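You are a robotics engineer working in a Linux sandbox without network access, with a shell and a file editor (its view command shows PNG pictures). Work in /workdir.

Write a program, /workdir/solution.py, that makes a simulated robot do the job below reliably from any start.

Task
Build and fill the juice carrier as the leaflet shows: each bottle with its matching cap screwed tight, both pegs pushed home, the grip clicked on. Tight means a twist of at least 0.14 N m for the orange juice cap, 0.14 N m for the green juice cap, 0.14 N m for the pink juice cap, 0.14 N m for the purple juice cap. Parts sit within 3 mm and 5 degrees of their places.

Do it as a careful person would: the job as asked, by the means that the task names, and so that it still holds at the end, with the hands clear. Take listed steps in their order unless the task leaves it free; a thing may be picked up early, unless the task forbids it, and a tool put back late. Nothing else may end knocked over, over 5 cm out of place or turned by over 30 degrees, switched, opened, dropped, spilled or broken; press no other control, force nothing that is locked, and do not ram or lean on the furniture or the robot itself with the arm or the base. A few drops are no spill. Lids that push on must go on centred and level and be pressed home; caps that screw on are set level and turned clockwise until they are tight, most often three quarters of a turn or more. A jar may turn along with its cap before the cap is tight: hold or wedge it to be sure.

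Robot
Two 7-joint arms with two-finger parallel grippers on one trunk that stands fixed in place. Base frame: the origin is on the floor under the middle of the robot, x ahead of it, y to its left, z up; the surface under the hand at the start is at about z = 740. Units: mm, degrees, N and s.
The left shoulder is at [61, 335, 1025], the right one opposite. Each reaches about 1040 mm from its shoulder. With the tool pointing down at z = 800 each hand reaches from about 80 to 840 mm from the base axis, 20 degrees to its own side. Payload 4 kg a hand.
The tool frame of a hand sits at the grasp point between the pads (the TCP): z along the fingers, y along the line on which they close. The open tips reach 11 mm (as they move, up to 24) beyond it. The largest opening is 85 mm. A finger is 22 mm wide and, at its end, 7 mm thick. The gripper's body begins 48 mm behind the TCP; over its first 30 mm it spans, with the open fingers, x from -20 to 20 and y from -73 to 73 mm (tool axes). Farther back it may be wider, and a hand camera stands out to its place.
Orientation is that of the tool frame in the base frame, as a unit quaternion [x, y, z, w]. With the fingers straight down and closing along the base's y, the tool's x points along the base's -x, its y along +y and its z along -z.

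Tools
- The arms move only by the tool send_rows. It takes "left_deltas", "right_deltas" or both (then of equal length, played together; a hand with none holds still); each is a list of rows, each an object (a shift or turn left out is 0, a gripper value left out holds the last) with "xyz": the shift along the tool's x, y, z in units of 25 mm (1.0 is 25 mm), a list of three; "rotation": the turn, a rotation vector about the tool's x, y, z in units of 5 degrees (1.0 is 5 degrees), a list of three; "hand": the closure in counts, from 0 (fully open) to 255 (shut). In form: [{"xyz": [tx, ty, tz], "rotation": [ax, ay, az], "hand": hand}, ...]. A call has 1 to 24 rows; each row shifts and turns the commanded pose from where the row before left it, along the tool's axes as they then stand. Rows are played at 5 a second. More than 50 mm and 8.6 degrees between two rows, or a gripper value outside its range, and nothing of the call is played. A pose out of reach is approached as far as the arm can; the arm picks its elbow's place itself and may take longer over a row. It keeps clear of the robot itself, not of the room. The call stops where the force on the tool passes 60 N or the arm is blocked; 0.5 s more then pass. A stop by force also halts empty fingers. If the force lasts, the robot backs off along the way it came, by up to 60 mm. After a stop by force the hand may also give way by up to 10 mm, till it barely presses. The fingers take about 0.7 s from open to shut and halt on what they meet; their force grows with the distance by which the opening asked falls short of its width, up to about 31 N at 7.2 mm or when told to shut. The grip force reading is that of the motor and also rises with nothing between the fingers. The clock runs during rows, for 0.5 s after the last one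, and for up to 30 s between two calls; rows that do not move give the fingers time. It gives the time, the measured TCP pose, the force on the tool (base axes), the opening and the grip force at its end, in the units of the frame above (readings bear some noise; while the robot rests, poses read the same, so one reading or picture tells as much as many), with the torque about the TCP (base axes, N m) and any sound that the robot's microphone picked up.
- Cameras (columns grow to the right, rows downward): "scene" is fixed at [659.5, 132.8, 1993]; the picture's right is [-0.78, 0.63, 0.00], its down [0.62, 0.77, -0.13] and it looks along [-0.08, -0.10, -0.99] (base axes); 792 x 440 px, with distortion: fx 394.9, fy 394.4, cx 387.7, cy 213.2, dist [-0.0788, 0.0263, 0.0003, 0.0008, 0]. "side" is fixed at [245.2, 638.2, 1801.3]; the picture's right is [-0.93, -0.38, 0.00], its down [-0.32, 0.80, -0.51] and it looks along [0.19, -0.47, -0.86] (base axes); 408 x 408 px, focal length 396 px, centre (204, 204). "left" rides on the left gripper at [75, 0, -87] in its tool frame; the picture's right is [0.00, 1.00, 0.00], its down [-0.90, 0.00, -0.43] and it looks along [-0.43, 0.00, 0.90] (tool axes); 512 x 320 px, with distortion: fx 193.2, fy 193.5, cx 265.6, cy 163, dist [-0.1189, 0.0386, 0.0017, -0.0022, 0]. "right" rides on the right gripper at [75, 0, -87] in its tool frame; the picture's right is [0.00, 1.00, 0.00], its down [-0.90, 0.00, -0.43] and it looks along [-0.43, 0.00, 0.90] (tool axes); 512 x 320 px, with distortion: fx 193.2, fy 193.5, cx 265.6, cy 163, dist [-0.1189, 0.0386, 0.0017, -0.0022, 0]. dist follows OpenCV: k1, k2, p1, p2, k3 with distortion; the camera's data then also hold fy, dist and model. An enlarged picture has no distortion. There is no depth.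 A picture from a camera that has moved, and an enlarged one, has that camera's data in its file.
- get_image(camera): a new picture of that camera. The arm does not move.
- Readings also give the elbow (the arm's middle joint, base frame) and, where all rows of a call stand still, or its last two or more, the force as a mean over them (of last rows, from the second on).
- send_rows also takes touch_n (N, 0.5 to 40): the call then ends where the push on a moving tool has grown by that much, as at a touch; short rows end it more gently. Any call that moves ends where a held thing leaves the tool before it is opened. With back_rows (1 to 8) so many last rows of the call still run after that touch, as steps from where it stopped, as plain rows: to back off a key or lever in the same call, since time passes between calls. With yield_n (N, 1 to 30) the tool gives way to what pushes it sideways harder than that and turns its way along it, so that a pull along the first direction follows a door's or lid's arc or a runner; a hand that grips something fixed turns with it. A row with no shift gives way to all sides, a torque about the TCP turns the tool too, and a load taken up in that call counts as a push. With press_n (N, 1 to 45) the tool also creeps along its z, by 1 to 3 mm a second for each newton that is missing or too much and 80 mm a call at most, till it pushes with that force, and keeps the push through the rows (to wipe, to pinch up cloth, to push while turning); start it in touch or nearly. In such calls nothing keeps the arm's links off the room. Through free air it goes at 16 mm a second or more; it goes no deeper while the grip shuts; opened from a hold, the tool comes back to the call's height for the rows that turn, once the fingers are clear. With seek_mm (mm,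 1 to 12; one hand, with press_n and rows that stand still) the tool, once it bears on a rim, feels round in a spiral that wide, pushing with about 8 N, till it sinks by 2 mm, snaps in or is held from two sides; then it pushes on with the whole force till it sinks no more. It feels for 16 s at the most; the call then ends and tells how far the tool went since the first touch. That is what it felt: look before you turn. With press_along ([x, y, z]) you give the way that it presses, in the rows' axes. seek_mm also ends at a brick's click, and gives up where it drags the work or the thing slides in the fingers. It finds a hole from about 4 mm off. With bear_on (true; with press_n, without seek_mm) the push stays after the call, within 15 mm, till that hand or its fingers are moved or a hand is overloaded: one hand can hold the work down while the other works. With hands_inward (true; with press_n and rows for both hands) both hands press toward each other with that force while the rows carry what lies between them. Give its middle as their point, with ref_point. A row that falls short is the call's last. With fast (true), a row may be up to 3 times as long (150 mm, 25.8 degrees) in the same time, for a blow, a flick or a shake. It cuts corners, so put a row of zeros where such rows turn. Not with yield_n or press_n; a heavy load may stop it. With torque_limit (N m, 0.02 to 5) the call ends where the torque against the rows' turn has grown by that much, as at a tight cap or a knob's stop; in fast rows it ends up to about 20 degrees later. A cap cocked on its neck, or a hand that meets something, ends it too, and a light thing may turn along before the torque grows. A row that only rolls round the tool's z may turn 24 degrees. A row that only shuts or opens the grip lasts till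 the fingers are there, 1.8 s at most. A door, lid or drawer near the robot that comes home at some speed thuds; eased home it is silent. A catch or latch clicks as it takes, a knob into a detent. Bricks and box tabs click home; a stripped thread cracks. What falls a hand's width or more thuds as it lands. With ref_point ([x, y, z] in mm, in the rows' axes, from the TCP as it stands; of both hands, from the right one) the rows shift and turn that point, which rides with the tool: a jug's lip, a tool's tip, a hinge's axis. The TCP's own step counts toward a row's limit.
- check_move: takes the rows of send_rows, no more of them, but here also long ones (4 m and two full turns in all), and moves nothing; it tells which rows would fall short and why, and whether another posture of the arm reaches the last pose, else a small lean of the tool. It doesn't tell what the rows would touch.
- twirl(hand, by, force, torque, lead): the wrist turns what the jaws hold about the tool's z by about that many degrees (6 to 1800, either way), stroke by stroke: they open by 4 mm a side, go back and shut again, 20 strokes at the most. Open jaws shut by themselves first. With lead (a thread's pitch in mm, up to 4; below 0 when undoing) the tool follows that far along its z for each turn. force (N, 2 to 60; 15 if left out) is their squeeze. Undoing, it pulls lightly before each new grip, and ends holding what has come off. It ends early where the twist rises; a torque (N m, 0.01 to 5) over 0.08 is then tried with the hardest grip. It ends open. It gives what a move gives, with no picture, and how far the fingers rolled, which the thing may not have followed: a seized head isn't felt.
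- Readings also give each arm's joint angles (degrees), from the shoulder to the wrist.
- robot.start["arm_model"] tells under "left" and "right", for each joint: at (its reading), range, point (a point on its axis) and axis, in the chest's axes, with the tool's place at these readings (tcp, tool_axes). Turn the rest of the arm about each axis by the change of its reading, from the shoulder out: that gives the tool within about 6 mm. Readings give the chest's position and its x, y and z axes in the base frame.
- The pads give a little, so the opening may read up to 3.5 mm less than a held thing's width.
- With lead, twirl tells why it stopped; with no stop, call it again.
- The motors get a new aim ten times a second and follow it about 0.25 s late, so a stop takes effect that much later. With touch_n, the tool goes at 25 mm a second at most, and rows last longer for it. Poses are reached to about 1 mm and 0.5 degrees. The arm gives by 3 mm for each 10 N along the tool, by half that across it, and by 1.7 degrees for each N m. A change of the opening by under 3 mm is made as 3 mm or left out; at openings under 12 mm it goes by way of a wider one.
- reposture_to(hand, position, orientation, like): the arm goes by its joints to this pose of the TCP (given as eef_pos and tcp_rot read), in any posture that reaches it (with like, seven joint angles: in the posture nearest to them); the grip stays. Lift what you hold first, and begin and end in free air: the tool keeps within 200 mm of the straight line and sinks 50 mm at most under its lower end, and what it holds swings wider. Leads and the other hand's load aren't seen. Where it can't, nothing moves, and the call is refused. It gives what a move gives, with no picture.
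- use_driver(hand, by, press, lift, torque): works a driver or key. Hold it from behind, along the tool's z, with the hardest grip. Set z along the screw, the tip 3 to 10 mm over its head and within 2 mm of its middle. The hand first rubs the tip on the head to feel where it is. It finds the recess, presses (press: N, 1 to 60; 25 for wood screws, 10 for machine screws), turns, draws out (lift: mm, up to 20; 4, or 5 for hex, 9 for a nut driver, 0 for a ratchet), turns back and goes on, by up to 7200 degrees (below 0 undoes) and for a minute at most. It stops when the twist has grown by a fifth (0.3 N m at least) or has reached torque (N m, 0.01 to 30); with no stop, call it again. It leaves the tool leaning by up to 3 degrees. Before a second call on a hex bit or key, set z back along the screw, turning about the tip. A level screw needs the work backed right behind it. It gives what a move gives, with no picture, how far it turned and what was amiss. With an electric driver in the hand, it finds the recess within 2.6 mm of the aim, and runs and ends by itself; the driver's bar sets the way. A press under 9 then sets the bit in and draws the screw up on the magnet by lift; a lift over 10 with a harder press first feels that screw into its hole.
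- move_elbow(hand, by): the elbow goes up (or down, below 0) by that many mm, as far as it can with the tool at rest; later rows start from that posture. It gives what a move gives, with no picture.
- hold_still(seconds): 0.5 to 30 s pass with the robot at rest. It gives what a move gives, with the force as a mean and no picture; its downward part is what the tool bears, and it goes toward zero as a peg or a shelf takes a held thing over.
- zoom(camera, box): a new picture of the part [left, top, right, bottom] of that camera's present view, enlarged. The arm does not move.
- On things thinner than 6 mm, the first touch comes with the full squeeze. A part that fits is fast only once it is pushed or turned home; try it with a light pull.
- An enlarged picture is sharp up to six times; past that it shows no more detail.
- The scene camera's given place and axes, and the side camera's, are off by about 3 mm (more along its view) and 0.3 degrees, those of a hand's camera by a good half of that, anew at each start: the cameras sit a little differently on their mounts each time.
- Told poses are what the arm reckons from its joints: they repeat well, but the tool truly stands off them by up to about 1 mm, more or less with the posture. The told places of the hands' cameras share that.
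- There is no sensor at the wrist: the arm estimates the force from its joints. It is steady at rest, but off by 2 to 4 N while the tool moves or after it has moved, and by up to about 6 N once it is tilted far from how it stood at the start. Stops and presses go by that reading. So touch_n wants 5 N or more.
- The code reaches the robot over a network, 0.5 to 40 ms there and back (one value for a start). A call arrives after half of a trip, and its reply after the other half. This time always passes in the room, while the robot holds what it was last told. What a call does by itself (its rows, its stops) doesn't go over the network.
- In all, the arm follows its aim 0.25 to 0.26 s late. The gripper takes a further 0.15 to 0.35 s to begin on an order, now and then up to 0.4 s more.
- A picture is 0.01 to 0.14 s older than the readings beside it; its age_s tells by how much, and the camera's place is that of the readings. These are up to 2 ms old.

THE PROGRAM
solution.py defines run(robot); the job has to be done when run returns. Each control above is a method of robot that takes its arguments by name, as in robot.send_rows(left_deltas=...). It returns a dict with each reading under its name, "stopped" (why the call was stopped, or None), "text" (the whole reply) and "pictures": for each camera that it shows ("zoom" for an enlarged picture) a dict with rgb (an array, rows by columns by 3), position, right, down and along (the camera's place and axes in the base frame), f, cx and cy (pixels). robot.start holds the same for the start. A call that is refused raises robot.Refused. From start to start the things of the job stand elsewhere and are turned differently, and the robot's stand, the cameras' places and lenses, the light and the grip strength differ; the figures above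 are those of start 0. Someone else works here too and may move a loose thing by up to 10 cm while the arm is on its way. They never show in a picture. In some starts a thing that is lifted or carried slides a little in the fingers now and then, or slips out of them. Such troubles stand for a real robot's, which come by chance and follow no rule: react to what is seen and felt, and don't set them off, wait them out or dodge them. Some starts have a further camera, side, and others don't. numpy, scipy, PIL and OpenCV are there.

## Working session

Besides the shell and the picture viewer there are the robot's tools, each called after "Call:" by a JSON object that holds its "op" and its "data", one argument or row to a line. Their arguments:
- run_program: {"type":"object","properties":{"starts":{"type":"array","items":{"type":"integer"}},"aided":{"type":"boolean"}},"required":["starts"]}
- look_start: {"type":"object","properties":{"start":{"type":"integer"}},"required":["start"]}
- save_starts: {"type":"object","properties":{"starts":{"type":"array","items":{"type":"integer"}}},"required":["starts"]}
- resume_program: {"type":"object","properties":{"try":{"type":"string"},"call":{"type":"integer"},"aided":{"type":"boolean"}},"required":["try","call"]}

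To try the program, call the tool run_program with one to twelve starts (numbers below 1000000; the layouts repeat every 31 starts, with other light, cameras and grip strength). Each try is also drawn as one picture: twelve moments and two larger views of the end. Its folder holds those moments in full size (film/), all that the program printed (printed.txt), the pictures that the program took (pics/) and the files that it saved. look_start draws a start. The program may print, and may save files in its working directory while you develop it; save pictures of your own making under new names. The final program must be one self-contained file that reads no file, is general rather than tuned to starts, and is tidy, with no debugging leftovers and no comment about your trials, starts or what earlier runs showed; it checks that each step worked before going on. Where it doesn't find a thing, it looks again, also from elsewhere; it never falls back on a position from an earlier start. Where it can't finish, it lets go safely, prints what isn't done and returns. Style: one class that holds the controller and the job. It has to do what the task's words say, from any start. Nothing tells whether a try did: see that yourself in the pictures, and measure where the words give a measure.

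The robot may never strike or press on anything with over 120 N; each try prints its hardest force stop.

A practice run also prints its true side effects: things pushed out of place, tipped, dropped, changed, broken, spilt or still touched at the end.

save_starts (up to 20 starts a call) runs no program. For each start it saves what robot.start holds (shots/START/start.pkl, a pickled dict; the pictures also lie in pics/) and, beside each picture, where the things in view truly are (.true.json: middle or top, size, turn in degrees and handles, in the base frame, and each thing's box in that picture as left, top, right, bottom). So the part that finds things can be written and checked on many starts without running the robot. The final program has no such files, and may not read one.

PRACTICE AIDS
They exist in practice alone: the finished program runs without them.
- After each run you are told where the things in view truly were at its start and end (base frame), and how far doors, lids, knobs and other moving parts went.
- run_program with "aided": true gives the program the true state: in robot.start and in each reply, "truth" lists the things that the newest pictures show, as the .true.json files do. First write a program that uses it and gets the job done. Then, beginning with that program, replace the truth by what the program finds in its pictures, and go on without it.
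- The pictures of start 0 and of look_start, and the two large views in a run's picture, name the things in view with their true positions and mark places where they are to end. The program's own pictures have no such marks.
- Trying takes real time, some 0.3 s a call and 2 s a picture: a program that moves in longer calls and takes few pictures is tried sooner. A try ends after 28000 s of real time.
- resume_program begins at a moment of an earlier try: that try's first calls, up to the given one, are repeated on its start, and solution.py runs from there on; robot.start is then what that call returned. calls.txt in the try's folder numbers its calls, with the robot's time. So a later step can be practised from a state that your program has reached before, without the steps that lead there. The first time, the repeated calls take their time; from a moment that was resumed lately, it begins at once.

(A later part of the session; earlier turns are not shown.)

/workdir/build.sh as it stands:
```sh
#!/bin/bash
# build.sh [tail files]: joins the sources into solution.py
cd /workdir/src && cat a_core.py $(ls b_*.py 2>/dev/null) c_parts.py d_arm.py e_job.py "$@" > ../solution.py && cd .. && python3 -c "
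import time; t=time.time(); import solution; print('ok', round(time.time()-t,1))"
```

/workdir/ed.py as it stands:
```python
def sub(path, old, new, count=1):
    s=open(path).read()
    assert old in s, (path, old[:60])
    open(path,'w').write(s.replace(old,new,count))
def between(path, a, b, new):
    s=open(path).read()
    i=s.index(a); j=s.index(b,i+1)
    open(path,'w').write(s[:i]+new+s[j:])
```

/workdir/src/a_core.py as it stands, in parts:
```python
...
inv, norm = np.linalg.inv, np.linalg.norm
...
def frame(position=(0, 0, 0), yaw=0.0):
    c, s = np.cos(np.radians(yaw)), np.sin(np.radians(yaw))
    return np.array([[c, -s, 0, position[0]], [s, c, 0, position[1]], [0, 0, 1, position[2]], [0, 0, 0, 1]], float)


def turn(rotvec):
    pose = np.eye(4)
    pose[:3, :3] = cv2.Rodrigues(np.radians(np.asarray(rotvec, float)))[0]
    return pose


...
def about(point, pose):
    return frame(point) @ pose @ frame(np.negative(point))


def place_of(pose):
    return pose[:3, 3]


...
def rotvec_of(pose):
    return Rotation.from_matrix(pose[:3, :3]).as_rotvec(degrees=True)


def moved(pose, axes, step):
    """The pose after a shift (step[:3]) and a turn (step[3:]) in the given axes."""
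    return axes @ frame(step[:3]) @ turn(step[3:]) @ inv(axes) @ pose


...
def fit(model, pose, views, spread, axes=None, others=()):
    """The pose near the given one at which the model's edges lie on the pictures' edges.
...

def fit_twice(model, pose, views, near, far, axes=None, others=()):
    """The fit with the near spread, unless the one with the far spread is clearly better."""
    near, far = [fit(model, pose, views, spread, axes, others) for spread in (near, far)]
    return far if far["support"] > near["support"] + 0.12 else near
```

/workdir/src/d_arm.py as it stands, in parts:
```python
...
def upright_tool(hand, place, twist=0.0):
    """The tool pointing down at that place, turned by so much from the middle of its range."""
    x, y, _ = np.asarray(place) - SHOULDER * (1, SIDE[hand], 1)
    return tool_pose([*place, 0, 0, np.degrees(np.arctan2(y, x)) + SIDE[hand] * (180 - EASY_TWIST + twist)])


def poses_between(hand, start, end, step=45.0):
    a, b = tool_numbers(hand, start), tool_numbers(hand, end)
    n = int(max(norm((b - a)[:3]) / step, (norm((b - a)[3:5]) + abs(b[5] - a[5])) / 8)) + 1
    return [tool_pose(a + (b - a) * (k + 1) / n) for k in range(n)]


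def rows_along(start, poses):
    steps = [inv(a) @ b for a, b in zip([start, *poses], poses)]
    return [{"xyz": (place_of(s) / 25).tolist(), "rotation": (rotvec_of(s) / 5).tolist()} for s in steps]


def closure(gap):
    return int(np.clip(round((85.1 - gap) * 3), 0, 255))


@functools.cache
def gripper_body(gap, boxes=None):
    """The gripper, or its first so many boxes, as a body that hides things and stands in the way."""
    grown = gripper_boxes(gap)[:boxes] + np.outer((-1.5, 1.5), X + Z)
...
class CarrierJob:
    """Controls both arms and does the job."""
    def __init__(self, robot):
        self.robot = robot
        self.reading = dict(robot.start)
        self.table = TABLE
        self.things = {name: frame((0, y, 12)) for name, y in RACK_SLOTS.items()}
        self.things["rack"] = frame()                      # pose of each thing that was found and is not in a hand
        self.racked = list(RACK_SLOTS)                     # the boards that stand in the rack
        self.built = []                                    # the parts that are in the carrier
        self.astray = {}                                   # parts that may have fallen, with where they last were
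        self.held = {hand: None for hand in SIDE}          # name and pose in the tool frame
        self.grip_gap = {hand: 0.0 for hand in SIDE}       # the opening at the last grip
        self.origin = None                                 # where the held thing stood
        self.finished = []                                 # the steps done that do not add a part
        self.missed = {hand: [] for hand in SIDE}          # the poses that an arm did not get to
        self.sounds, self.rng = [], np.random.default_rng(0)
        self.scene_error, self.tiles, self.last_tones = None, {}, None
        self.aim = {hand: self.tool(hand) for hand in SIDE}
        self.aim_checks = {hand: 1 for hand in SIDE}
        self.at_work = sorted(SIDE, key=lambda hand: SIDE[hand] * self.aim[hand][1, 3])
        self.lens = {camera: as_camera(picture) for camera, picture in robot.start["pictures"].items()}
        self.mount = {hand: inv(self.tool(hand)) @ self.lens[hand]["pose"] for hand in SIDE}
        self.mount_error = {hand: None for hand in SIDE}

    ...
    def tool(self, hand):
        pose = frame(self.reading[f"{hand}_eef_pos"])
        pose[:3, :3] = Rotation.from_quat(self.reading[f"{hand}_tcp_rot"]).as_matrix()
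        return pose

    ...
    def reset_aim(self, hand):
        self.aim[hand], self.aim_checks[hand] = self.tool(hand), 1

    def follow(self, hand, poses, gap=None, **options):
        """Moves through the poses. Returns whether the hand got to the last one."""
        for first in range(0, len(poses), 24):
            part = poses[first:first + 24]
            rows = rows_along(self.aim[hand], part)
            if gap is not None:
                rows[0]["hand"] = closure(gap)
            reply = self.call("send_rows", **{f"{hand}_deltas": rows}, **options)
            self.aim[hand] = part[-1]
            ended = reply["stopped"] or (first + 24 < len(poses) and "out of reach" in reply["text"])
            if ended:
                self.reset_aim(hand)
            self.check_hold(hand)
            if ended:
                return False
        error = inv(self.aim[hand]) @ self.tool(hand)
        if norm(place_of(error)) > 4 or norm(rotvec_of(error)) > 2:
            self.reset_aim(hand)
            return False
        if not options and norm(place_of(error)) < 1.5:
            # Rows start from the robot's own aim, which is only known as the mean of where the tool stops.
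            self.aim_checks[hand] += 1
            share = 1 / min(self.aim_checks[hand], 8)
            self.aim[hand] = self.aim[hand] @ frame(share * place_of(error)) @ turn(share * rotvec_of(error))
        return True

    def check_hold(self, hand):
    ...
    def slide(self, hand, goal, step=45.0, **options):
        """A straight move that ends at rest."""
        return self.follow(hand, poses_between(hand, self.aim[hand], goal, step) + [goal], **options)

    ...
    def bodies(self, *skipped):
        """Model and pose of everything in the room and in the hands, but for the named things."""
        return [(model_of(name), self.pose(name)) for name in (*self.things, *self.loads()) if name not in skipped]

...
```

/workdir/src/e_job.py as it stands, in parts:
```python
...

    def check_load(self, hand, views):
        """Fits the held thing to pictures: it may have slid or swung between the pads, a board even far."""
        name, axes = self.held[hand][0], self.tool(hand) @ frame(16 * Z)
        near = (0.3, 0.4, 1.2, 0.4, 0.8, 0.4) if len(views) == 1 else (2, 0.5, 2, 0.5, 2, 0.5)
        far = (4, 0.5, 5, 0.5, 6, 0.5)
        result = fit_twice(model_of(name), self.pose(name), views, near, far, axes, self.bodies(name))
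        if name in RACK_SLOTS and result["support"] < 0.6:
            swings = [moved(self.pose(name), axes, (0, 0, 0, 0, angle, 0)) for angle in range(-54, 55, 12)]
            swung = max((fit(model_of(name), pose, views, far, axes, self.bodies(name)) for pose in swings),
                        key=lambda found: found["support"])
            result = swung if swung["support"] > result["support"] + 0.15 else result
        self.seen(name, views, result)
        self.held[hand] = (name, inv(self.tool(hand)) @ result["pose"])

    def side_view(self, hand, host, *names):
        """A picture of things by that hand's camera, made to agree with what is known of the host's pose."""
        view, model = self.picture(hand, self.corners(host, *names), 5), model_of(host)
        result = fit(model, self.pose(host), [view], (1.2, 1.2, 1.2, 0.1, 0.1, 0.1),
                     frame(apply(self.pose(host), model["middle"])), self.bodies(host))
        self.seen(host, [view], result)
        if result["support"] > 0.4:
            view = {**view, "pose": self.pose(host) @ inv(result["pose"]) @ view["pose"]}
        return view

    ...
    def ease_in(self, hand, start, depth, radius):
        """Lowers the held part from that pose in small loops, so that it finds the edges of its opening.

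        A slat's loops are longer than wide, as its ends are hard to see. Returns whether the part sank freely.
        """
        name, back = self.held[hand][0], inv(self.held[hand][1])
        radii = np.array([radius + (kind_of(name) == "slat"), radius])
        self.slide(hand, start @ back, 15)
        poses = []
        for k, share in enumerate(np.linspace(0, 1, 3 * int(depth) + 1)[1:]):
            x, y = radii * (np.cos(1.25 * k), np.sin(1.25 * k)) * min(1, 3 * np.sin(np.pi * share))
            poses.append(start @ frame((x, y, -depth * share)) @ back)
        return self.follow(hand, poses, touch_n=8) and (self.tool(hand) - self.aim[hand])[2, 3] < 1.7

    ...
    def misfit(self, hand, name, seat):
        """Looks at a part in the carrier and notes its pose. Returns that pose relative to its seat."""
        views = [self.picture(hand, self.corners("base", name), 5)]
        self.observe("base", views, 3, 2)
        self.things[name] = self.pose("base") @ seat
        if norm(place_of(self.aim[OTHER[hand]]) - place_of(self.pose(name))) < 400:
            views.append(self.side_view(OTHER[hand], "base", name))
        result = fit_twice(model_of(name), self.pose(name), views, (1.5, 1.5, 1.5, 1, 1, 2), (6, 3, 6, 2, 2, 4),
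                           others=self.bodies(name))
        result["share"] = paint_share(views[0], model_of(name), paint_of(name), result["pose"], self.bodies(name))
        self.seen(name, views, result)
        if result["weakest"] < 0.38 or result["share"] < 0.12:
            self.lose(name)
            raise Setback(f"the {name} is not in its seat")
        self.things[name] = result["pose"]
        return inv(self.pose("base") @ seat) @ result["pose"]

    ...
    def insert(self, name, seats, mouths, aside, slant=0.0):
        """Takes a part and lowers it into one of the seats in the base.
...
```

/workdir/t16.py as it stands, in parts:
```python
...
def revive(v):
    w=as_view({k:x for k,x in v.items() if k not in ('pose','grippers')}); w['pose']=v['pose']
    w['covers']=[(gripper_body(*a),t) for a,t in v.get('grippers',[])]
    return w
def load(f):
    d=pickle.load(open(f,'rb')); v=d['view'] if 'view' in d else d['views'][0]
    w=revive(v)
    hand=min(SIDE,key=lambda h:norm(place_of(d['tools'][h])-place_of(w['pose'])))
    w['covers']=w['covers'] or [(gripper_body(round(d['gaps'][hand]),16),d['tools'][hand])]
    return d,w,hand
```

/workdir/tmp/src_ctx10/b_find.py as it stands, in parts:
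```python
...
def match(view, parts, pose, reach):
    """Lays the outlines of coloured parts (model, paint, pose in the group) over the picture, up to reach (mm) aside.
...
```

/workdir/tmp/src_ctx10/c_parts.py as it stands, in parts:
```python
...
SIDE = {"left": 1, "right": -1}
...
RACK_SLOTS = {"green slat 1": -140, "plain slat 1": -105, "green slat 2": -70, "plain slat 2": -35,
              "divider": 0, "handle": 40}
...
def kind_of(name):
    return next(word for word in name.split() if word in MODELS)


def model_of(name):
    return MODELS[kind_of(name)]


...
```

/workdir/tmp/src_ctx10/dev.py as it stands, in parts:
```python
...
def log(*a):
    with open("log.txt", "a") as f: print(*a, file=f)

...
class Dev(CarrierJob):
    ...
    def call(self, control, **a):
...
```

```bash
cd /workdir && cat > src/z3.py <<'E'


def run(robot):
    j = CarrierJob(robot); hand = "left"
    def go(poses, label, **options):
        for first in range(0, len(poses), 24):
            part = poses[first:first + 24]
            r = j.call("send_rows", **{f"{hand}_deltas": rows_along(j.aim[hand], part)}, **options)
            j.aim[hand] = part[-1]
        e = j.tool(hand) @ inv(j.aim[hand])
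        log(label, place_of(j.tool(hand) - j.aim[hand]).round(1), rotvec_of(e).round(2), r["stopped"] and r["stopped"][:30])
    def to(goal, label, step=45, **o): go(poses_between(hand, j.aim[hand], goal, step) + [goal], label, **o)
    hand = "right"; to(upright_tool(hand, (260, -730, 1000)), "park"); hand = "left"
    A = upright_tool(hand, (350, 20, 1000)); B = upright_tool(hand, (260, 730, 1000)); C = upright_tool(hand, (650, 300, 1000), -70)
    for k in range(3):
        to(A, "A"); to(B, "B"); to(C, "C")
    to(A, "A")
    for options in ({"touch_n": 8}, {}):
        for n in range(5):
            poses = []
            for k, share in enumerate(np.linspace(0, 1, 22)[1:]):
                x, y = np.array([2, 1]) * (np.cos(1.25 * k), np.sin(1.25 * k)) * min(1, 3 * np.sin(np.pi * share))
                poses.append(frame((x, y, -7 * share)) @ A)
            go(poses, f"ease {options}", **options)
            go([poses[-1]], "   still")
            to(A, "   up", 15)
    for n in range(3):
        to(frame(-50 * Z) @ A, "lower", 5, touch_n=6)
        to(A, "   up", 15)
E
./build.sh dev.py z3.py
```

```text
ok 0.9
```

Call:
{"op": "run_program", "data": {
  "starts": [15511,7132]
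}}

```text
start 15511: the program ran to its end; ended at 122 s after 48 calls; force stops 0; side effects: none; picture: runs/048_start15511/film.png
truly, at the start (base frame, mm): carrier base middle [697.0, 38.0, 779.0], turned -156.0 degrees; plain slat middle [671.0, 230.0, 767.0], turned -85.0 degrees; green slat middle [636.0, 227.0, 767.0], turned -85.0 degrees; plain slat middle [741.0, 236.0, 767.0], turned -85.0 degrees; green slat middle [706.0, 233.0, 767.0], turned -85.0 degrees; cross divider middle [776.0, 239.0, 782.0], turned -85.0 degrees; handle board middle [815.0, 242.0, 844.0], turned -85.0 degrees; locking peg middle [491.0, 160.0, 748.0], turned 175.0 degrees; locking peg middle [479.0, 326.0, 748.0], turned 49.0 degrees; mango juice bottle middle [554.0, 30.0, 799.0], turned -90.0 degrees; lime juice bottle middle [691.0, -400.0, 799.0], turned 67.0 degrees; guava juice bottle middle [788.0, -115.0, 799.0], turned -52.0 degrees; grape juice bottle middle [499.0, -85.0, 799.0], turned -18.0 degrees; orange juice cap middle [582.0, -150.0, 747.0], turned 60.0 degrees; green juice cap middle [577.0, -293.0, 747.0], turned 57.0 degrees; pink juice cap middle [685.0, -182.0, 747.0], turned 142.0 degrees
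truly, at the end (base frame, mm): carrier base middle [697.0, 38.0, 779.0], turned -156.0 degrees; plain slat middle [671.0, 230.0, 767.0], turned -85.0 degrees; green slat middle [636.0, 227.0, 767.0], turned -85.0 degrees; plain slat middle [741.0, 236.0, 767.0], turned -85.0 degrees; green slat middle [706.0, 233.0, 767.0], turned -85.0 degrees; cross divider middle [776.0, 239.0, 782.0], turned -85.0 degrees; handle board middle [815.0, 242.0, 844.0], turned -85.0 degrees; locking peg middle [491.0, 160.0, 748.0], turned 175.0 degrees; locking peg middle [479.0, 326.0, 748.0], turned 49.0 degrees; mango juice bottle middle [554.0, 30.0, 799.0], turned -90.0 degrees; lime juice bottle middle [691.0, -400.0, 799.0], turned 67.0 degrees; guava juice bottle middle [788.0, -115.0, 799.0], turned -52.0 degrees; grape juice bottle middle [499.0, -85.0, 799.0], turned -18.0 degrees; orange juice cap middle [582.0, -150.0, 747.0], turned 60.0 degrees; green juice cap middle [577.0, -293.0, 747.0], turned 57.0 degrees; pink juice cap middle [685.0, -182.0, 747.0], turned 142.0 degrees

start 7132: the program ran to its end; ended at 122 s after 48 calls; force stops 0; side effects: none; picture: runs/048_start7132/film.png
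truly, at the start (base frame, mm): carrier base middle [709.0, 111.0, 779.0], turned -81.0 degrees; plain slat middle [560.0, 325.0, 767.0], turned -83.0 degrees; green slat middle [526.0, 321.0, 767.0], turned -83.0 degrees; plain slat middle [630.0, 333.0, 767.0], turned -83.0 degrees; green slat middle [595.0, 329.0, 767.0], turned -83.0 degrees; cross divider middle [665.0, 337.0, 782.0], turned -83.0 degrees; handle board middle [704.0, 342.0, 844.0], turned -83.0 degrees; locking peg middle [567.0, 226.0, 748.0], turned -170.0 degrees; locking peg middle [777.0, 473.0, 748.0], turned 18.0 degrees; mango juice bottle middle [704.0, -121.0, 799.0], turned 63.0 degrees; lime juice bottle middle [571.0, 70.0, 799.0], turned 169.0 degrees; guava juice bottle middle [636.0, -19.0, 799.0], turned 112.0 degrees; grape juice bottle middle [678.0, -371.0, 799.0], turned 155.0 degrees; orange juice cap middle [663.0, -219.0, 747.0], turned 41.0 degrees; green juice cap middle [587.0, -372.0, 747.0], turned -126.0 degrees; pink juice cap middle [392.0, -131.0, 747.0], turned -127.0 degrees
truly, at the end (base frame, mm): carrier base middle [709.0, 111.0, 779.0], turned -81.0 degrees; plain slat middle [560.0, 325.0, 767.0], turned -83.0 degrees; green slat middle [526.0, 321.0, 767.0], turned -83.0 degrees; plain slat middle [630.0, 333.0, 767.0], turned -83.0 degrees; green slat middle [595.0, 329.0, 767.0], turned -83.0 degrees; cross divider middle [665.0, 337.0, 782.0], turned -83.0 degrees; handle board middle [704.0, 342.0, 844.0], turned -83.0 degrees; locking peg middle [567.0, 226.0, 748.0], turned -170.0 degrees; locking peg middle [777.0, 473.0, 748.0], turned 18.0 degrees; mango juice bottle middle [704.0, -121.0, 799.0], turned 63.0 degrees; lime juice bottle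 middle [571.0, 70.0, 799.0], turned 169.0 degrees; guava juice bottle middle [636.0, -19.0, 799.0], turned 112.0 degrees; grape juice bottle middle [678.0, -371.0, 799.0], turned 155.0 degrees; orange juice cap middle [663.0, -219.0, 747.0], turned 41.0 degrees; green juice cap middle [587.0, -372.0, 747.0], turned -126.0 degrees; pink juice cap middle [392.0, -131.0, 747.0], turned -127.0 degrees
```

```bash
cd /workdir && paste <(cut -c1-75 runs/048_start15511/log.txt | awk '{printf "%-72s\n",$0}') <(cut -c1-75 runs/048_start7132/log.txt)
```

```text
park [-0.2 -0.9 -0.5] [ 0.05  0.1  -0.26] None                          	park [-0.2  0.   0. ] [ 0.06 -0.15  0.1 ] None
A [-0.7 -0.7 -0.3] [-0.1   0.06 -0.11] None                             	A [ 0.   0.  -0.7] [ 0.02  0.26 -0.05] None
B [-0.1 -0.4 -0.9] [-0.15  0.06 -0.21] None                             	B [-0.5  0.4 -0.1] [-0.1  -0.05  0.15] None
C [ 0.  -1.2 -1.1] [-0.08  0.08 -0.14] None                             	C [-0.3  0.3 -0.8] [-0.08 -0.08  0.02] None
A [-0.7 -0.3 -0.5] [ 0.1  -0.06 -0.31] None                             	A [-0.3  0.6 -0.8] [0.16 0.04 0.2 ] None
B [-0.8 -0.5 -0.3] [ 0.15 -0.06 -0.1 ] None                             	B [-1.1  0.1 -0.4] [0.1  0.05 0.05] None
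C [-0.2 -1.1 -1.3] [-0.    0.16  0.18] None                             	C [-0.2 -0.3 -1. ] [-0.08  0.08  0.02] None
A [-1.3 -1.1 -0.5] [-0.06 -0.1   0.05] None                             	A [-0.8 -0.4  0. ] [ 0.04 -0.16 -0.21] None
B [-0.8 -0.5 -0.2] [-0.05  0.1   0.26] None                             	B [-1.3 -0.5 -0.8] [-0.26  0.01  0.15] None
C [-0.9 -1.1 -1. ] [-0.    0.16 -0.14] None                             	C [-0.4 -0.4 -1.1] [0.24 0.41 0.02] None
A [-1.  -1.6 -0.3] [ 0.14 -0.22 -0.05] None                             	A [-0.7 -0.2 -0.2] [-0.12 -0.2  -0.21] None
ease {'touch_n': 8} [-0.3 -0.7  0.7] [ 0.1  -0.06 -0.05] None           	ease {'touch_n': 8} [-0.5 -0.3  0.5] [-0.06 -0.1   0.2 ] None
   still [-0.4 -0.7  0.8] [ 0.1  -0.06 -0.05] None                      	   still [-0.6 -0.3  0.6] [-0.06 -0.1   0.2 ] None
   up [-0.5 -0.6  0.4] [ 0.1  -0.06 -0.05] None                         	   up [-0.5 -0.3  0.2] [-0.12 -0.2   0.2 ] None
ease {'touch_n': 8} [-0.4 -0.7  1.3] [ 0.1  -0.06 -0.05] None           	ease {'touch_n': 8} [-0.6  0.   0.6] [-0.06 -0.1   0.2 ] None
   still [-0.5 -0.7  1.3] [ 0.1  -0.06 -0.05] None                      	   still [-0.6  0.   0.8] [-0.06 -0.1   0.2 ] None
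   up [-0.7 -0.7  1.4] [ 0.1  -0.06 -0.05] None                         	   up [-0.5  0.1  0.8] [-0.12 -0.2   0.2 ] None
ease {'touch_n': 8} [-0.5  0.   1.3] [ 0.1  -0.06 -0.05] None           	ease {'touch_n': 8} [-0.4  0.5  1.5] [-0.06 -0.1   0.2 ] None
   still [-0.5  0.   1.6] [ 0.1  -0.06 -0.05] None                      	   still [-0.4  0.4  1.6] [-0.06 -0.1   0.2 ] None
   up [-0.4 -0.1  1.4] [ 0.1  -0.06 -0.05] None                         	   up [-0.6  0.6  2.1] [-0.16 -0.04  0.2 ] None
ease {'touch_n': 8} [-0.7  0.2  2.5] [ 0.1  -0.06 -0.05] None           	ease {'touch_n': 8} [-0.3  0.5  2.8] [-0.06 -0.1   0.2 ] None
   still [-0.8  0.2  2.5] [ 0.1  -0.06 -0.05] None                      	   still [-0.4  0.5  2.7] [-0.06 -0.1   0.2 ] None
   up [-0.6  0.3  2.6] [ 0.14 -0.22 -0.05] None                         	   up [-0.4  0.8  2.1] [-0.16 -0.04  0.2 ] None
ease {'touch_n': 8} [-0.3  0.   3. ] [ 0.1  -0.06 -0.05] None           	ease {'touch_n': 8} [-0.3  1.   3.2] [-0.06 -0.1   0.2 ] None
   still [-0.3  0.   3.2] [ 0.1  -0.06 -0.05] None                      	   still [-0.4  1.   3.2] [-0.16 -0.04  0.2 ] None
   up [-0.5  0.5  3.3] [ 0.1  -0.06 -0.05] None                         	   up [-0.8  1.1  2.8] [-0.16 -0.04  0.2 ] None
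ease {} [-0.3  0.6  4.1] [ 0.1  -0.06 -0.05] None                       	ease {} [-0.3  1.3  4. ] [-0.06 -0.1   0.2 ] None
   still [-0.4  0.6  4.1] [ 0.1  -0.06 -0.05] None                      	   still [-0.3  1.3  4.1] [-0.16 -0.04  0.2 ] None
   up [-0.4  1.   3.8] [ 0.1  -0.06 -0.05] None                         	   up [-0.5  1.5  3.7] [-0.16 -0.04  0.2 ] None
ease {} [-0.2  0.5  4.6] [ 0.1  -0.06 -0.05] None                       	ease {} [0.6 1.6 4.1] [-0.06 -0.1   0.2 ] None
   still [-0.2  0.5  4.6] [ 0.1  -0.06 -0.05] None                      	   still [0.5 1.5 4.2] [-0.06 -0.1   0.2 ] None
   up [-0.4  0.8  4.4] [ 0.1  -0.06 -0.05] None                         	   up [-0.1  2.1  4.9] [-0.12 -0.2   0.2 ] None
ease {} [0.2 0.6 5.1] [ 0.1  -0.06 -0.05] None                          	ease {} [0.5 1.7 5.7] [-0.06 -0.1   0.2 ] None
   still [0.1 0.7 5.1] [ 0.1  -0.06 -0.05] None                         	   still [0.5 1.7 5.7] [-0.16 -0.04  0.2 ] None
   up [-0.2  0.7  5.1] [ 0.14 -0.22 -0.05] None                         	   up [0.3 1.9 5.2] [-0.12 -0.2   0.2 ] None
ease {} [0.2 1.6 6.3] [ 0.1  -0.06 -0.05] None                          	ease {} [0.4 2.4 6.1] [-0.06 -0.1   0.2 ] None
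   still [0.1 1.5 6.5] [ 0.1  -0.06 -0.05] None                         	   still [0.4 2.4 6.3] [-0.12 -0.2   0.2 ] None
   up [0.  1.5 6.3] [ 0.14 -0.22 -0.05] None                            	   up [0.  2.6 5.9] [-0.06 -0.1   0.2 ] None
ease {} [0.1 1.5 6.9] [ 0.1  -0.06 -0.05] None                          	ease {} [0.2 2.1 6.1] [-0.06 -0.1   0.2 ] None
   still [0.  1.5 7. ] [ 0.1  -0.06 -0.05] None                         	   still [0.2 2.2 6.2] [-0.06 -0.1   0.2 ] None
   up [-0.1  1.9  6.7] [ 0.1  -0.06 -0.05] None                         	   up [0.1 2.2 6.3] [-0.06 -0.1   0.2 ] None
lower [0.5 2.  7.4] [ 0.14 -0.22 -0.05] None                            	lower [0.5 2.7 7.3] [-0.06 -0.1   0.2 ] None
   up [0.5 2.2 7.3] [ 0.14 -0.22 -0.05] None                            	   up [0.5 2.6 7.2] [-0.12 -0.2   0.2 ] None
lower [0.1 1.8 8. ] [ 0.1  -0.06 -0.05] None                            	lower [0.1 2.3 7.6] [0.   0.   0.05] None
   up [0.2 1.8 7.6] [ 0.1  -0.06 -0.05] None                            	   up [0.4 2.4 7.8] [0.   0.   0.05] None
lower [0.1 1.8 8.1] [ 0.1  -0.06 -0.05] None                            	lower [0.9 2.6 7.9] [0.   0.   0.05] None
   up [0.5 1.9 8.1] [ 0.1  -0.06 -0.05] None                            	   up [0.4 2.7 8.3] [-0.16 -0.04  0.05] None
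```

```bash
cd /workdir && python3 - <<'E'
from solution import *
hand='left'
A = upright_tool(hand, (350, 20, 1000)); B = upright_tool(hand, (260, 730, 1000)); C = upright_tool(hand, (650, 300, 1000), -70)
poses=[]
for k, share in enumerate(np.linspace(0, 1, 22)[1:]):
    x, y = np.array([2, 1]) * (np.cos(1.25 * k), np.sin(1.25 * k)) * min(1, 3 * np.sin(np.pi * share))
    poses.append(frame((x, y, -7 * share)) @ A)
for label,P in (('ease',[A,*poses,A]),('ABC',[A]+poses_between(hand,A,B)+poses_between(hand,B,C)+poses_between(hand,C,A)),('lower',[A]+poses_between(hand,A,frame(-50*Z)@A,5)+poses_between(hand,frame(-50*Z)@A,A,15))):
    d=[place_of(b-a) for a,b in zip(P,P[1:])]
    print(label,'base',np.sum(np.round(d,1),0).round(2),'tool',np.sum([a[:3,:3]@np.round(a[:3,:3].T@x,1) for a,x in zip(P,d)],0).round(2))
E
```

```text
ease base [ 0.  -0.1  0.7] tool [0.08 0.27 0.7 ]
ABC base [1.  0.2 0. ] tool [-0.38 -0.17  0.  ]
lower base [0.  0.  0.5] tool [0.  0.  0.5]
```

```bash
cd /workdir && cat > tmp/e1.py <<'E'
import sys,re; sys.path.insert(0,'/workdir')
from ed import *
J='/workdir/src/e_job.py'; D='/workdir/src/d_arm.py'
between(D,'def rows_along(','def closure(','''def rows_along(start, poses):
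    """Rows that lead through the poses. The robot rounds shifts to 0.1 mm, so each row makes up for the one before."""
    rows = []
    for pose in poses:
        step = inv(start) @ pose
        step[:3, 3] = place_of(step).round(1)
        rows.append({"xyz": (place_of(step) / 25).tolist(), "rotation": (rotvec_of(step) / 5).tolist()})
        start = start @ step
    return rows


''')
sub(D,'''        self.aim = {hand: self.tool(hand) for hand in SIDE}
        self.aim_checks = {hand: 1 for hand in SIDE}
''','''        self.aim = {hand: self.tool(hand) for hand in SIDE}
        self.aim_variance = {hand: np.ones(2) for hand in SIDE}
''')
sub(D,'''        self.aim[hand], self.aim_checks[hand] = self.tool(hand), 1
''','''        self.aim[hand], self.aim_variance[hand] = self.tool(hand), np.ones(2)

    def track_aim(self, hand, distance):
        """Rows start from the robot's own aim, which is only known from where the tool stops after free moves.

        The variances of its place and turn are in units of that of one stop. The first grows with the distance moved.
        """
        error, variance = inv(self.aim[hand]) @ self.tool(hand), self.aim_variance[hand]
        variance += (0.02 + variance[1] * (distance / 70) ** 2, 0.02)
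        if norm(place_of(error)) < 1.5 * np.sqrt(1 + variance[0]):
            variance /= 1 + variance
            self.aim[hand] = self.aim[hand] @ frame(variance[0] * place_of(error)) @ turn(variance[1] * rotvec_of(error))
''')
sub(D,'''        """Moves through the poses. Returns whether the hand got to the last one."""
''','''        """Moves through the poses. Returns whether the hand got to the last one."""
        start = self.aim[hand]
''')
between(D,'        if not options and norm(place_of(error)) < 1.5:','        return True\n','''        if not options:
            self.track_aim(hand, norm(place_of(self.aim[hand] - start)))
''')
sub(J,'''        self.slide(hand, start @ back, 15)
        poses = []
''','''        self.slide(hand, start @ back, 15)
        height, poses = self.tool(hand)[2, 3], []
''')
sub(J,"and (self.tool(hand) - self.aim[hand])[2, 3] < 1.7","and height - self.tool(hand)[2, 3] > depth - 1.8")
E
python3 tmp/e1.py; ./final.sh; for s in 9303 18612; do echo; grep -E "^==|!!|FAULT|ease|lower short|check_load|misfit. (plain|green|div|purple)|TOUCH|HUNT" runs/047_start$s/log.txt | sed -e 's/the commanded pose.*//' | cut -c1-150 | sed -n '/== plain slat 1/,/== purple/p'; done
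```

```text
998 121 self.aim[hand] = self.aim[hand] @ frame(variance[0] * place_
ok 2176

== plain slat 1 call 64 clock 119.5 real 86 cpu 10
  f024 check_load2 plain slat 1: sup 0.88/290 col -1.00 at [626.3  42.8 826.6] -75.4 d [-0.1 -0.1 -0.3] [ 0.1  0.  -0.1]
   [90] ease r1.0 True short -0.1 [-0.6 -1.5 -1.5]
   [91] lower short 1.4 [-0.5 -0.5  3.5]
  f027 misfit2 plain slat 1: sup 0.97/222 col 1.00 at [602.3  35.  752.5] -75.4 d [ 0.3 -0.1  0.1] [0.1 0.  0. ]
== plain slat 2 call 95 clock 174.3 real 132 cpu 13
  f032 check_load2 plain slat 2: sup 0.85/280 col -1.00 at [457.3  -1.7 825.7] -75.1 d [-0.4 -0.4 -0.3] [ 0.1  0.1 -0.1]
   FAULT plain slat 2 ('leave', 45, -6)
  f035 misfit2 plain slat 2: sup 0.55/229 col 1.00 at [481.8   6.1 751.8] -74.8 d [-0.   0.4 -0.3] [-0.1 -0.1  0.9]
!! plain slat 2 RuntimeError('the plain slat 2 is not in its seat')
== drawing back call 127 clock 236.4 real 182 cpu 18
== plain slat 2 call 129 clock 242.5 real 185 cpu 18
  f037 HUNT plain slat 2 at [505.  19. 760.] views 3: sup 0.28/469 col 0.35 mid [524.   26.9 796.2] up [ 0.67 -0.11 -0.73] cpu 30
  f038 HUNT plain slat 2 at [481.   6. 780.] views 3: sup 0.53/569 col 0.52 mid [475.6  11.  796.1] up [ 0.56  0.5  -0.66] cpu 40
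!! plain slat 2 RuntimeError('the plain slat 2 is nowhere to be seen')
== drawing back call 176 clock 361.1 real 277 cpu 41
== plain slat 2 call 176 clock 361.1 real 277 cpu 41
  f040 HUNT plain slat 2 at [481.   6. 780.] views 3: sup 0.80/497 col 0.45 mid [ 4.834e+02 -5.000e-01  7.905e+02] up [ 0.54  0.   -0.84] cpu 52
  f042 check_load1 plain slat 2: sup 0.80/90 col -1.00 at [ 330.4 -175.2  765.6] 60.1 d [-0.  -0.2  0.1] [-0.   0.   0.1]
   [197] lower short 1.2 [-0.7 -0.5  4.1]
  f046 check_load2 plain slat 2: sup 0.83/289 col -1.00 at [4.579e+02 3.000e-01 8.260e+02] 104.4 d [ 0.1 -0.3  0.3] [ 0.   0.1 -0. ]
  f049 check_load2 plain slat 2: sup 0.79/298 col -1.00 at [456.6  -8.4 826. ] 107.0 d [-0.  -0.2 -0.3] [ 0.   0.1 -0. ]
   [217] ease r1.0 True short 0.5 [-0.3 -1.7 -0.7]
   [218] lower short 1.1 [-0.5 -1.3  4.6]
  f052 misfit2 plain slat 2: sup 0.85/286 col 1.00 at [480.5  -1.7 754.2] 107.0 d [-0.1 -0.6  2.4] [-0.1 -0.2  0. ]
== green slat 1 call 222 clock 450.7 real 356 cpu 63
  f057 check_load2 green slat 1: sup 0.90/271 col -1.00 at [624.   42.7 825.4] -73.1 d [ 0.1 -0.2 -0.3] [ 0.1  0.4 -0.1]
   FAULT green slat 1 ('leave', 18, 6)
  f060 misfit2 green slat 1: sup 0.62/288 col 0.94 at [602.6  33.4 783.4] -74.1 d [-0.   1.7  1.5] [-0.2 -0.1 -0.3]
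== green slat 2 call 253 clock 506.8 real 400 cpu 67
  f065 check_load2 green slat 2: sup 0.80/298 col -1.00 at [457.6  -8.6 825.4] -73.6 d [ 0.3 -0.1 -0. ] [ 0.  -0.1  0.1]
   [281] ease r1.0 True short 1.0 [ 0.4 -1.8  0.6]
   [282] lower short 0.8 [-0.3 -0.5  2.5]
  f068 misfit2 green slat 2: sup 0.83/231 col 0.91 at [481.9  -1.3 781.6] -73.6 d [ 0.   0.7 -0. ] [ 0.  0. -0.]
== divider call 286 clock 568.9 real 448 cpu 71
  f074 check_load2 divider: sup 0.78/290 col -1.00 at [567.9 -74.4 818.5] 16.4 d [-0.5 -0.3  1.2] [ 0.1  0.4 -0. ]
   [320] ease r1.0 True short 0.1 [ 0.1 -1.  -0.2]
   [321] lower short 0.6 [-1.8 -0.5 -1. ]
   [323] ease r1.0 True short 0.5 [ 0.5 -1.   0.3]
   [324] lower short 0.9 [ 0.7 -1.1 -0.6]
  f077 misfit2 divider: sup 0.95/197 col 1.00 at [541.   14.9 752.4] 16.5 d [-0.  -0.4  0.2] [ 0.2 -0.1  0.1]
== purple bottle call 328 clock 648.5 real 510 cpu 76

== plain slat 1 call 43 clock 99.5 real 68 cpu 9
  f021 check_load2 plain slat 1: sup 0.81/305 col -1.00 at [354.4 -19.7 824.8] -75.2 d [-0.5  0.6 -0. ] [ 0.  -0.3 -0.1]
   FAULT plain slat 1 (0, 2)
   [66] ease r1.0 True short 0.5 [1.  1.8 1.3]
   [67] lower short 1.2 [0.7 1.7 4.1]
  f024 misfit2 plain slat 1: sup 0.95/188 col 1.00 at [378.5 -14.6 751.9] -74.8 d [0.1 0.5 0.3] [-0.1 -0.1 -0.1]
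== plain slat 2 call 71 clock 150.0 real 110 cpu 13
  f029 check_load2 plain slat 2: sup 0.80/312 col -1.00 at [522.3  24.2 825.5] -74.7 d [0.6 0.6 0.8] [ 0.  -0.2 -0. ]
   FAULT plain slat 2 (0, -2)
   [96] ease r1.0 True short 1.2 [1.8 1.5 1.3]
   [97] lower short 1.1 [1.1 0.7 2.5]
  f032 misfit2 plain slat 2: sup 0.97/182 col 1.00 at [500.2  19.1 751. ] -74.9 d [0.  0.4 0. ] [ 0.  -0.1 -0.1]
== green slat 1 call 101 clock 204.2 real 154 cpu 17
  f037 check_load2 green slat 1: sup 0.78/294 col -1.00 at [354.5 -19.8 823.7] -74.7 d [-0.2  0.3  0.1] [-0.1 -0.4 -0.4]
   FAULT green slat 1 ('leave', 18, -6)
  f040 misfit2 green slat 1: sup 0.61/264 col 0.88 at [379.6 -12.5 781.3] -75.1 d [ 0.1  0.7 -0. ] [-0.3  0.1 -0. ]
== green slat 2 call 130 clock 253.3 real 195 cpu 20
  f045 check_load2 green slat 2: sup 0.75/314 col -1.00 at [522.1  25.8 824.1] -75.2 d [-0.2  0.5  1.5] [0. 0. 0.]
   [155] ease r1.0 True short 0.4 [ 1.7  2.2 -0.5]
   [156] lower short 1.0 [1.8 1.  1.6]
  f048 misfit2 green slat 2: sup 0.74/263 col 0.87 at [499.8  18.9 781.5] -75.1 d [0.5 0.7 0.7] [0.3 0.3 0.1]
== divider call 160 clock 305.4 real 236 cpu 23
  f054 check_load2 divider: sup 0.75/291 col -1.00 at [412.7  94.7 820.8] 14.7 d [-1.3  0.2 -0.6] [ 0.2 -0.   0. ]
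   FAULT divider (3, 0)
   [194] ease r1.0 True short 1.1 [-0.2  1.1  0.2]
   [195] lower short 1.8 [0.4 1.7 0.6]
   [197] ease r1.0 False short 2.1 [ 1.   1.  -0.2]
   [199] ease r1.6 False short 2.1 [ 1.   1.1 -0.5]
   [201] ease r2.2 False short 1.9 [ 0.2  2.1 -0.1]
  f057 check_load2 divider: sup 0.74/379 col -1.00 at [411.2  93.9 821.2] 15.0 d [-2.6 -0.  -0.5] [ 0.6 -0.3 -0.1]
   [209] lower short 2.2 [ 1.6  1.5 -0.8]
   [211] ease r1.6 False short 2.3 [ 0.9  0.4 -1.3]
   [213] ease r2.2 False short 2.4 [ 0.8  2.1 -1.3]
  f060 check_load2 divider: sup 0.73/384 col -1.00 at [411.7  92.4 822. ] 15.1 d [-0.3  0.4 -0.2] [0.1 0.1 0. ]
   [221] lower short 2.2 [0.3 1.5 0.4]
   [223] ease r1.6 False short 2.8 [ 1.2  1.7 -0.7]
   [225] ease r2.2 False short 2.7 [0.2 1.6 0.1]
!! divider RuntimeError('the divider does not go in')
== drawing back call 226 clock 447.2 real 344 cpu 28
  f062 check_load1 divider: sup 0.81/171 col -1.00 at [556.1 448.9 763.5] -0.2 d [0.  0.1 0.1] [-0.2  0.1 -0.1]
   [241] stopped in row 6 (left hand): TOUCH; 
   [241] lower short 1.7 [0.3 2.  2. ]
== divider call 243 clock 480.6 real 375 cpu 30
  f064 HUNT divider at [543. 452. 760.] views 3: sup 0.88/843 col 0.99 mid [556.7 448.9 769.8] up [-0. -0.  1.] cpu 41
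  f068 check_load2 divider: sup 0.73/364 col -1.00 at [410.7  92.7 819.6] 14.7 d [-1.   0.1 -1. ] [ 0.  -0.1  0. ]
   [269] ease r1.0 True short 0.4 [1.8 1.  0.2]
   [270] lower short 0.5 [0.9 1.5 0.1]
   [272] ease r1.0 True short 0.5 [-0.4  3.1  0.9]
   [273] lower short 2.4 [1.  2.  2.1]
  f071 misfit2 divider: sup 0.77/324 col 1.00 at [437.4   1.3 751.7] 15.5 d [0.9 0.  0.3] [ 0.1 -0.1  0.1]
== purple bottle call 277 clock 556.0 real 441 cpu 43
```

```bash
cd /workdir && cat > tmp/e1.py <<'E'
import sys,re; sys.path.insert(0,'/workdir')
from ed import *
J='/workdir/src/e_job.py'; D='/workdir/src/d_arm.py'; A='/workdir/src/a_core.py'
sub(D,'''            variance /= 1 + variance
            self.aim[hand] = self.aim[hand] @ frame(variance[0] * place_of(error)) @ turn(variance[1] * rotvec_of(error))
''','''            variance /= 1 + variance
            change = frame(variance[0] * place_of(error)) @ turn(variance[1] * rotvec_of(error))
            self.aim[hand] = self.aim[hand] @ change
''')
s=open(A).read(); i=s.index('def fit_twice(')
open(A,'w').write(s[:i]+'''def fit_twice(model, pose, views, near, far, axes=None, others=(), rivals=()):
    """The fit with the near spread, unless one with the far spread is clearly better.

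    Where the near fit is weak, the far one also starts from the rival poses.
    """
    near = fit(model, pose, views, near, axes, others)
    starts = [pose, *rivals] if near["support"] < 0.72 else [pose]
    far = max((fit(model, start, views, far, axes, others) for start in starts), key=operator.itemgetter("support"))
    return far if far["support"] > near["support"] + 0.12 else near
''')
between(J,'    def check_load(','    def side_view(','''    def check_load(self, hand, views):
        """Fits the held thing to pictures: it may have slid or swung between the pads, a board even far."""
        name, axes = self.held[hand][0], self.tool(hand) @ frame(16 * Z)
        near = (0.3, 0.4, 1.2, 0.4, 0.8, 0.4) if len(views) == 1 else (2, 0.5, 2, 0.5, 2, 0.5)
        swung = [moved(self.pose(name), axes, (0, 0, 0, 0, angle, 0)) for angle in range(-54, 55, 12)
                 if name in RACK_SLOTS and len(views) > 1]
        result = fit_twice(model_of(name), self.pose(name), views, near, (4, 0.5, 5, 0.5, 6, 0.5), axes,
                           self.bodies(name), swung)
        self.seen(name, views, result)
        self.held[hand] = (name, inv(self.tool(hand)) @ result["pose"])

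''')
sub(J,'''        result = fit_twice(model_of(name), self.pose(name), views, (1.5, 1.5, 1.5, 1, 1, 2), (6, 3, 6, 2, 2, 4),
                           others=self.bodies(name))
''','''        crooked = [self.pose(name) @ about(63 * side * X, turn(side * angle * Y))
                   for side in (-1, 1) for angle in (8, 16, 24, 32) if kind_of(name) == "slat"]
        result = fit_twice(model_of(name), self.pose(name), views, (1.5, 1.5, 1.5, 1, 1, 2), (6, 3, 6, 2, 3, 4),
                           others=self.bodies(name), rivals=crooked)
''')
E
python3 tmp/e1.py; ./final.sh; ./build.sh dev.py y.py; cat > t21.py <<'E'
from t16 import *
import re,sys,time,collections
class J(CarrierJob):
    def __init__(s,d): s.things=d['things']; s.held=dict(d['held']); s.d=d
    def tool(s,h): return s.d['tools'][h]
    def seen(s,n,v,r): s.r=r
n=0
for f in sorted(glob.glob('runs/0[34]*/log.txt')):
    if int(f[5:8])<36: continue
    for l in open(f):
        m=re.match(r'\s+f(\d+) (misfit|check_load)(\d) (.*?): sup ([\d.]+)/(\d+)',l)
        if not m or m[4] not in RACK_SLOTS or float(m[5])>0.76: continue
        d=pickle.load(open(f[:-7]+f'f{m[1]}.pkl','rb')); name=m[4]; V=[revive(v) for v in d['views']]; n+=1
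        if m[2]=='misfit':
            o=[(model_of(k),p) for k,p in d['things'].items() if k!=name]
            cr=[d['old'] @ about(63 * side * X, turn(side * angle * Y)) for side in (-1, 1) for angle in (8, 16, 24, 32) if kind_of(name) == "slat"]
            r=fit_twice(model_of(name),d['old'],V,(1.5,1.5,1.5,1,1,2),(6,3,6,2,3,4),others=o,rivals=cr)
        else:
            j=J(d); j.check_load(next(h for h in SIDE if d['held'][h]),V); r=j.r
        e=inv(d['new'])@r['pose']
        if norm(rotvec_of(e))>1 or norm(place_of(e))>1 or r['support']<0.63: print(f[5:-8],m[1],m[2],m[3],name,m[5],'->',round(r['support'],2),round(r['weakest'],2),place_of(e),rotvec_of(e))
print(n)
E
python3 t21.py
```

```text
ok 2181
ok 0.7
037_start7 047 check_load 2 green slat 1 0.61 -> 0.61 0.6 [0. 0. 0.] [-0.  0.  0.]
037_start7 072 check_load 2 divider 0.62 -> 0.62 0.58 [-0. -0.  0.] [-0.  0. -0.]
037_start7 075 check_load 2 divider 0.62 -> 0.62 0.56 [-0. -0.  0.] [-0.  0. -0.]
039_start13 057 check_load 2 green slat 2 0.71 -> 0.75 0.73 [ 1.79 -0.02  0.02] [-0.02  0.    0.03]
039_start13 141 check_load 2 handle 0.60 -> 0.6 0.53 [ 0. -0.  0.] [-0.  0.  0.]
039_start16 126 check_load 2 handle 0.56 -> 0.56 0.51 [ 0. -0. -0.] [ 0. -0.  0.]
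040_start18 127 check_load 2 handle 0.59 -> 0.59 0.58 [-0. -0. -0.] [-0.  0. -0.]
046_start31016 035 check_load 2 plain slat 2 0.39 -> 0.93 0.93 [-11.46  -0.41  24.31] [-0.2  36.52  0.32]
046_start31016 038 check_load 2 plain slat 2 0.50 -> 0.84 0.83 [-19.55  -0.21  12.63] [-0.03 39.38 -0.07]
046_start31016 041 check_load 2 plain slat 2 0.48 -> 0.87 0.82 [-23.    -0.36  -1.44] [ 0.02 42.25 -0.23]
046_start31016 044 check_load 2 plain slat 2 0.42 -> 0.9 0.86 [-21.91  -0.52  -5.19] [ 0.31 43.1  -0.4 ]
046_start31016 046 check_load 1 plain slat 2 0.56 -> 0.56 0.56 [0. 0. 0.] [-0.  0. -0.]
047_start12404 024 misfit 2 plain slat 1 0.63 -> 0.83 0.8 [14.31  7.36 33.91] [ -1.6  -33.15  -0.71]
047_start18612 040 misfit 2 green slat 1 0.61 -> 0.92 0.89 [-5.77 -0.65 18.58] [-1.09 17.58  0.66]
047_start9303 035 misfit 2 plain slat 2 0.55 -> 0.73 0.61 [ 2.69  0.21 23.05] [ 0.44 33.14 -0.35]
047_start9303 060 misfit 2 green slat 1 0.62 -> 0.83 0.76 [11.92  0.12 18.2 ] [  0.93 -17.71  -0.37]
105
```

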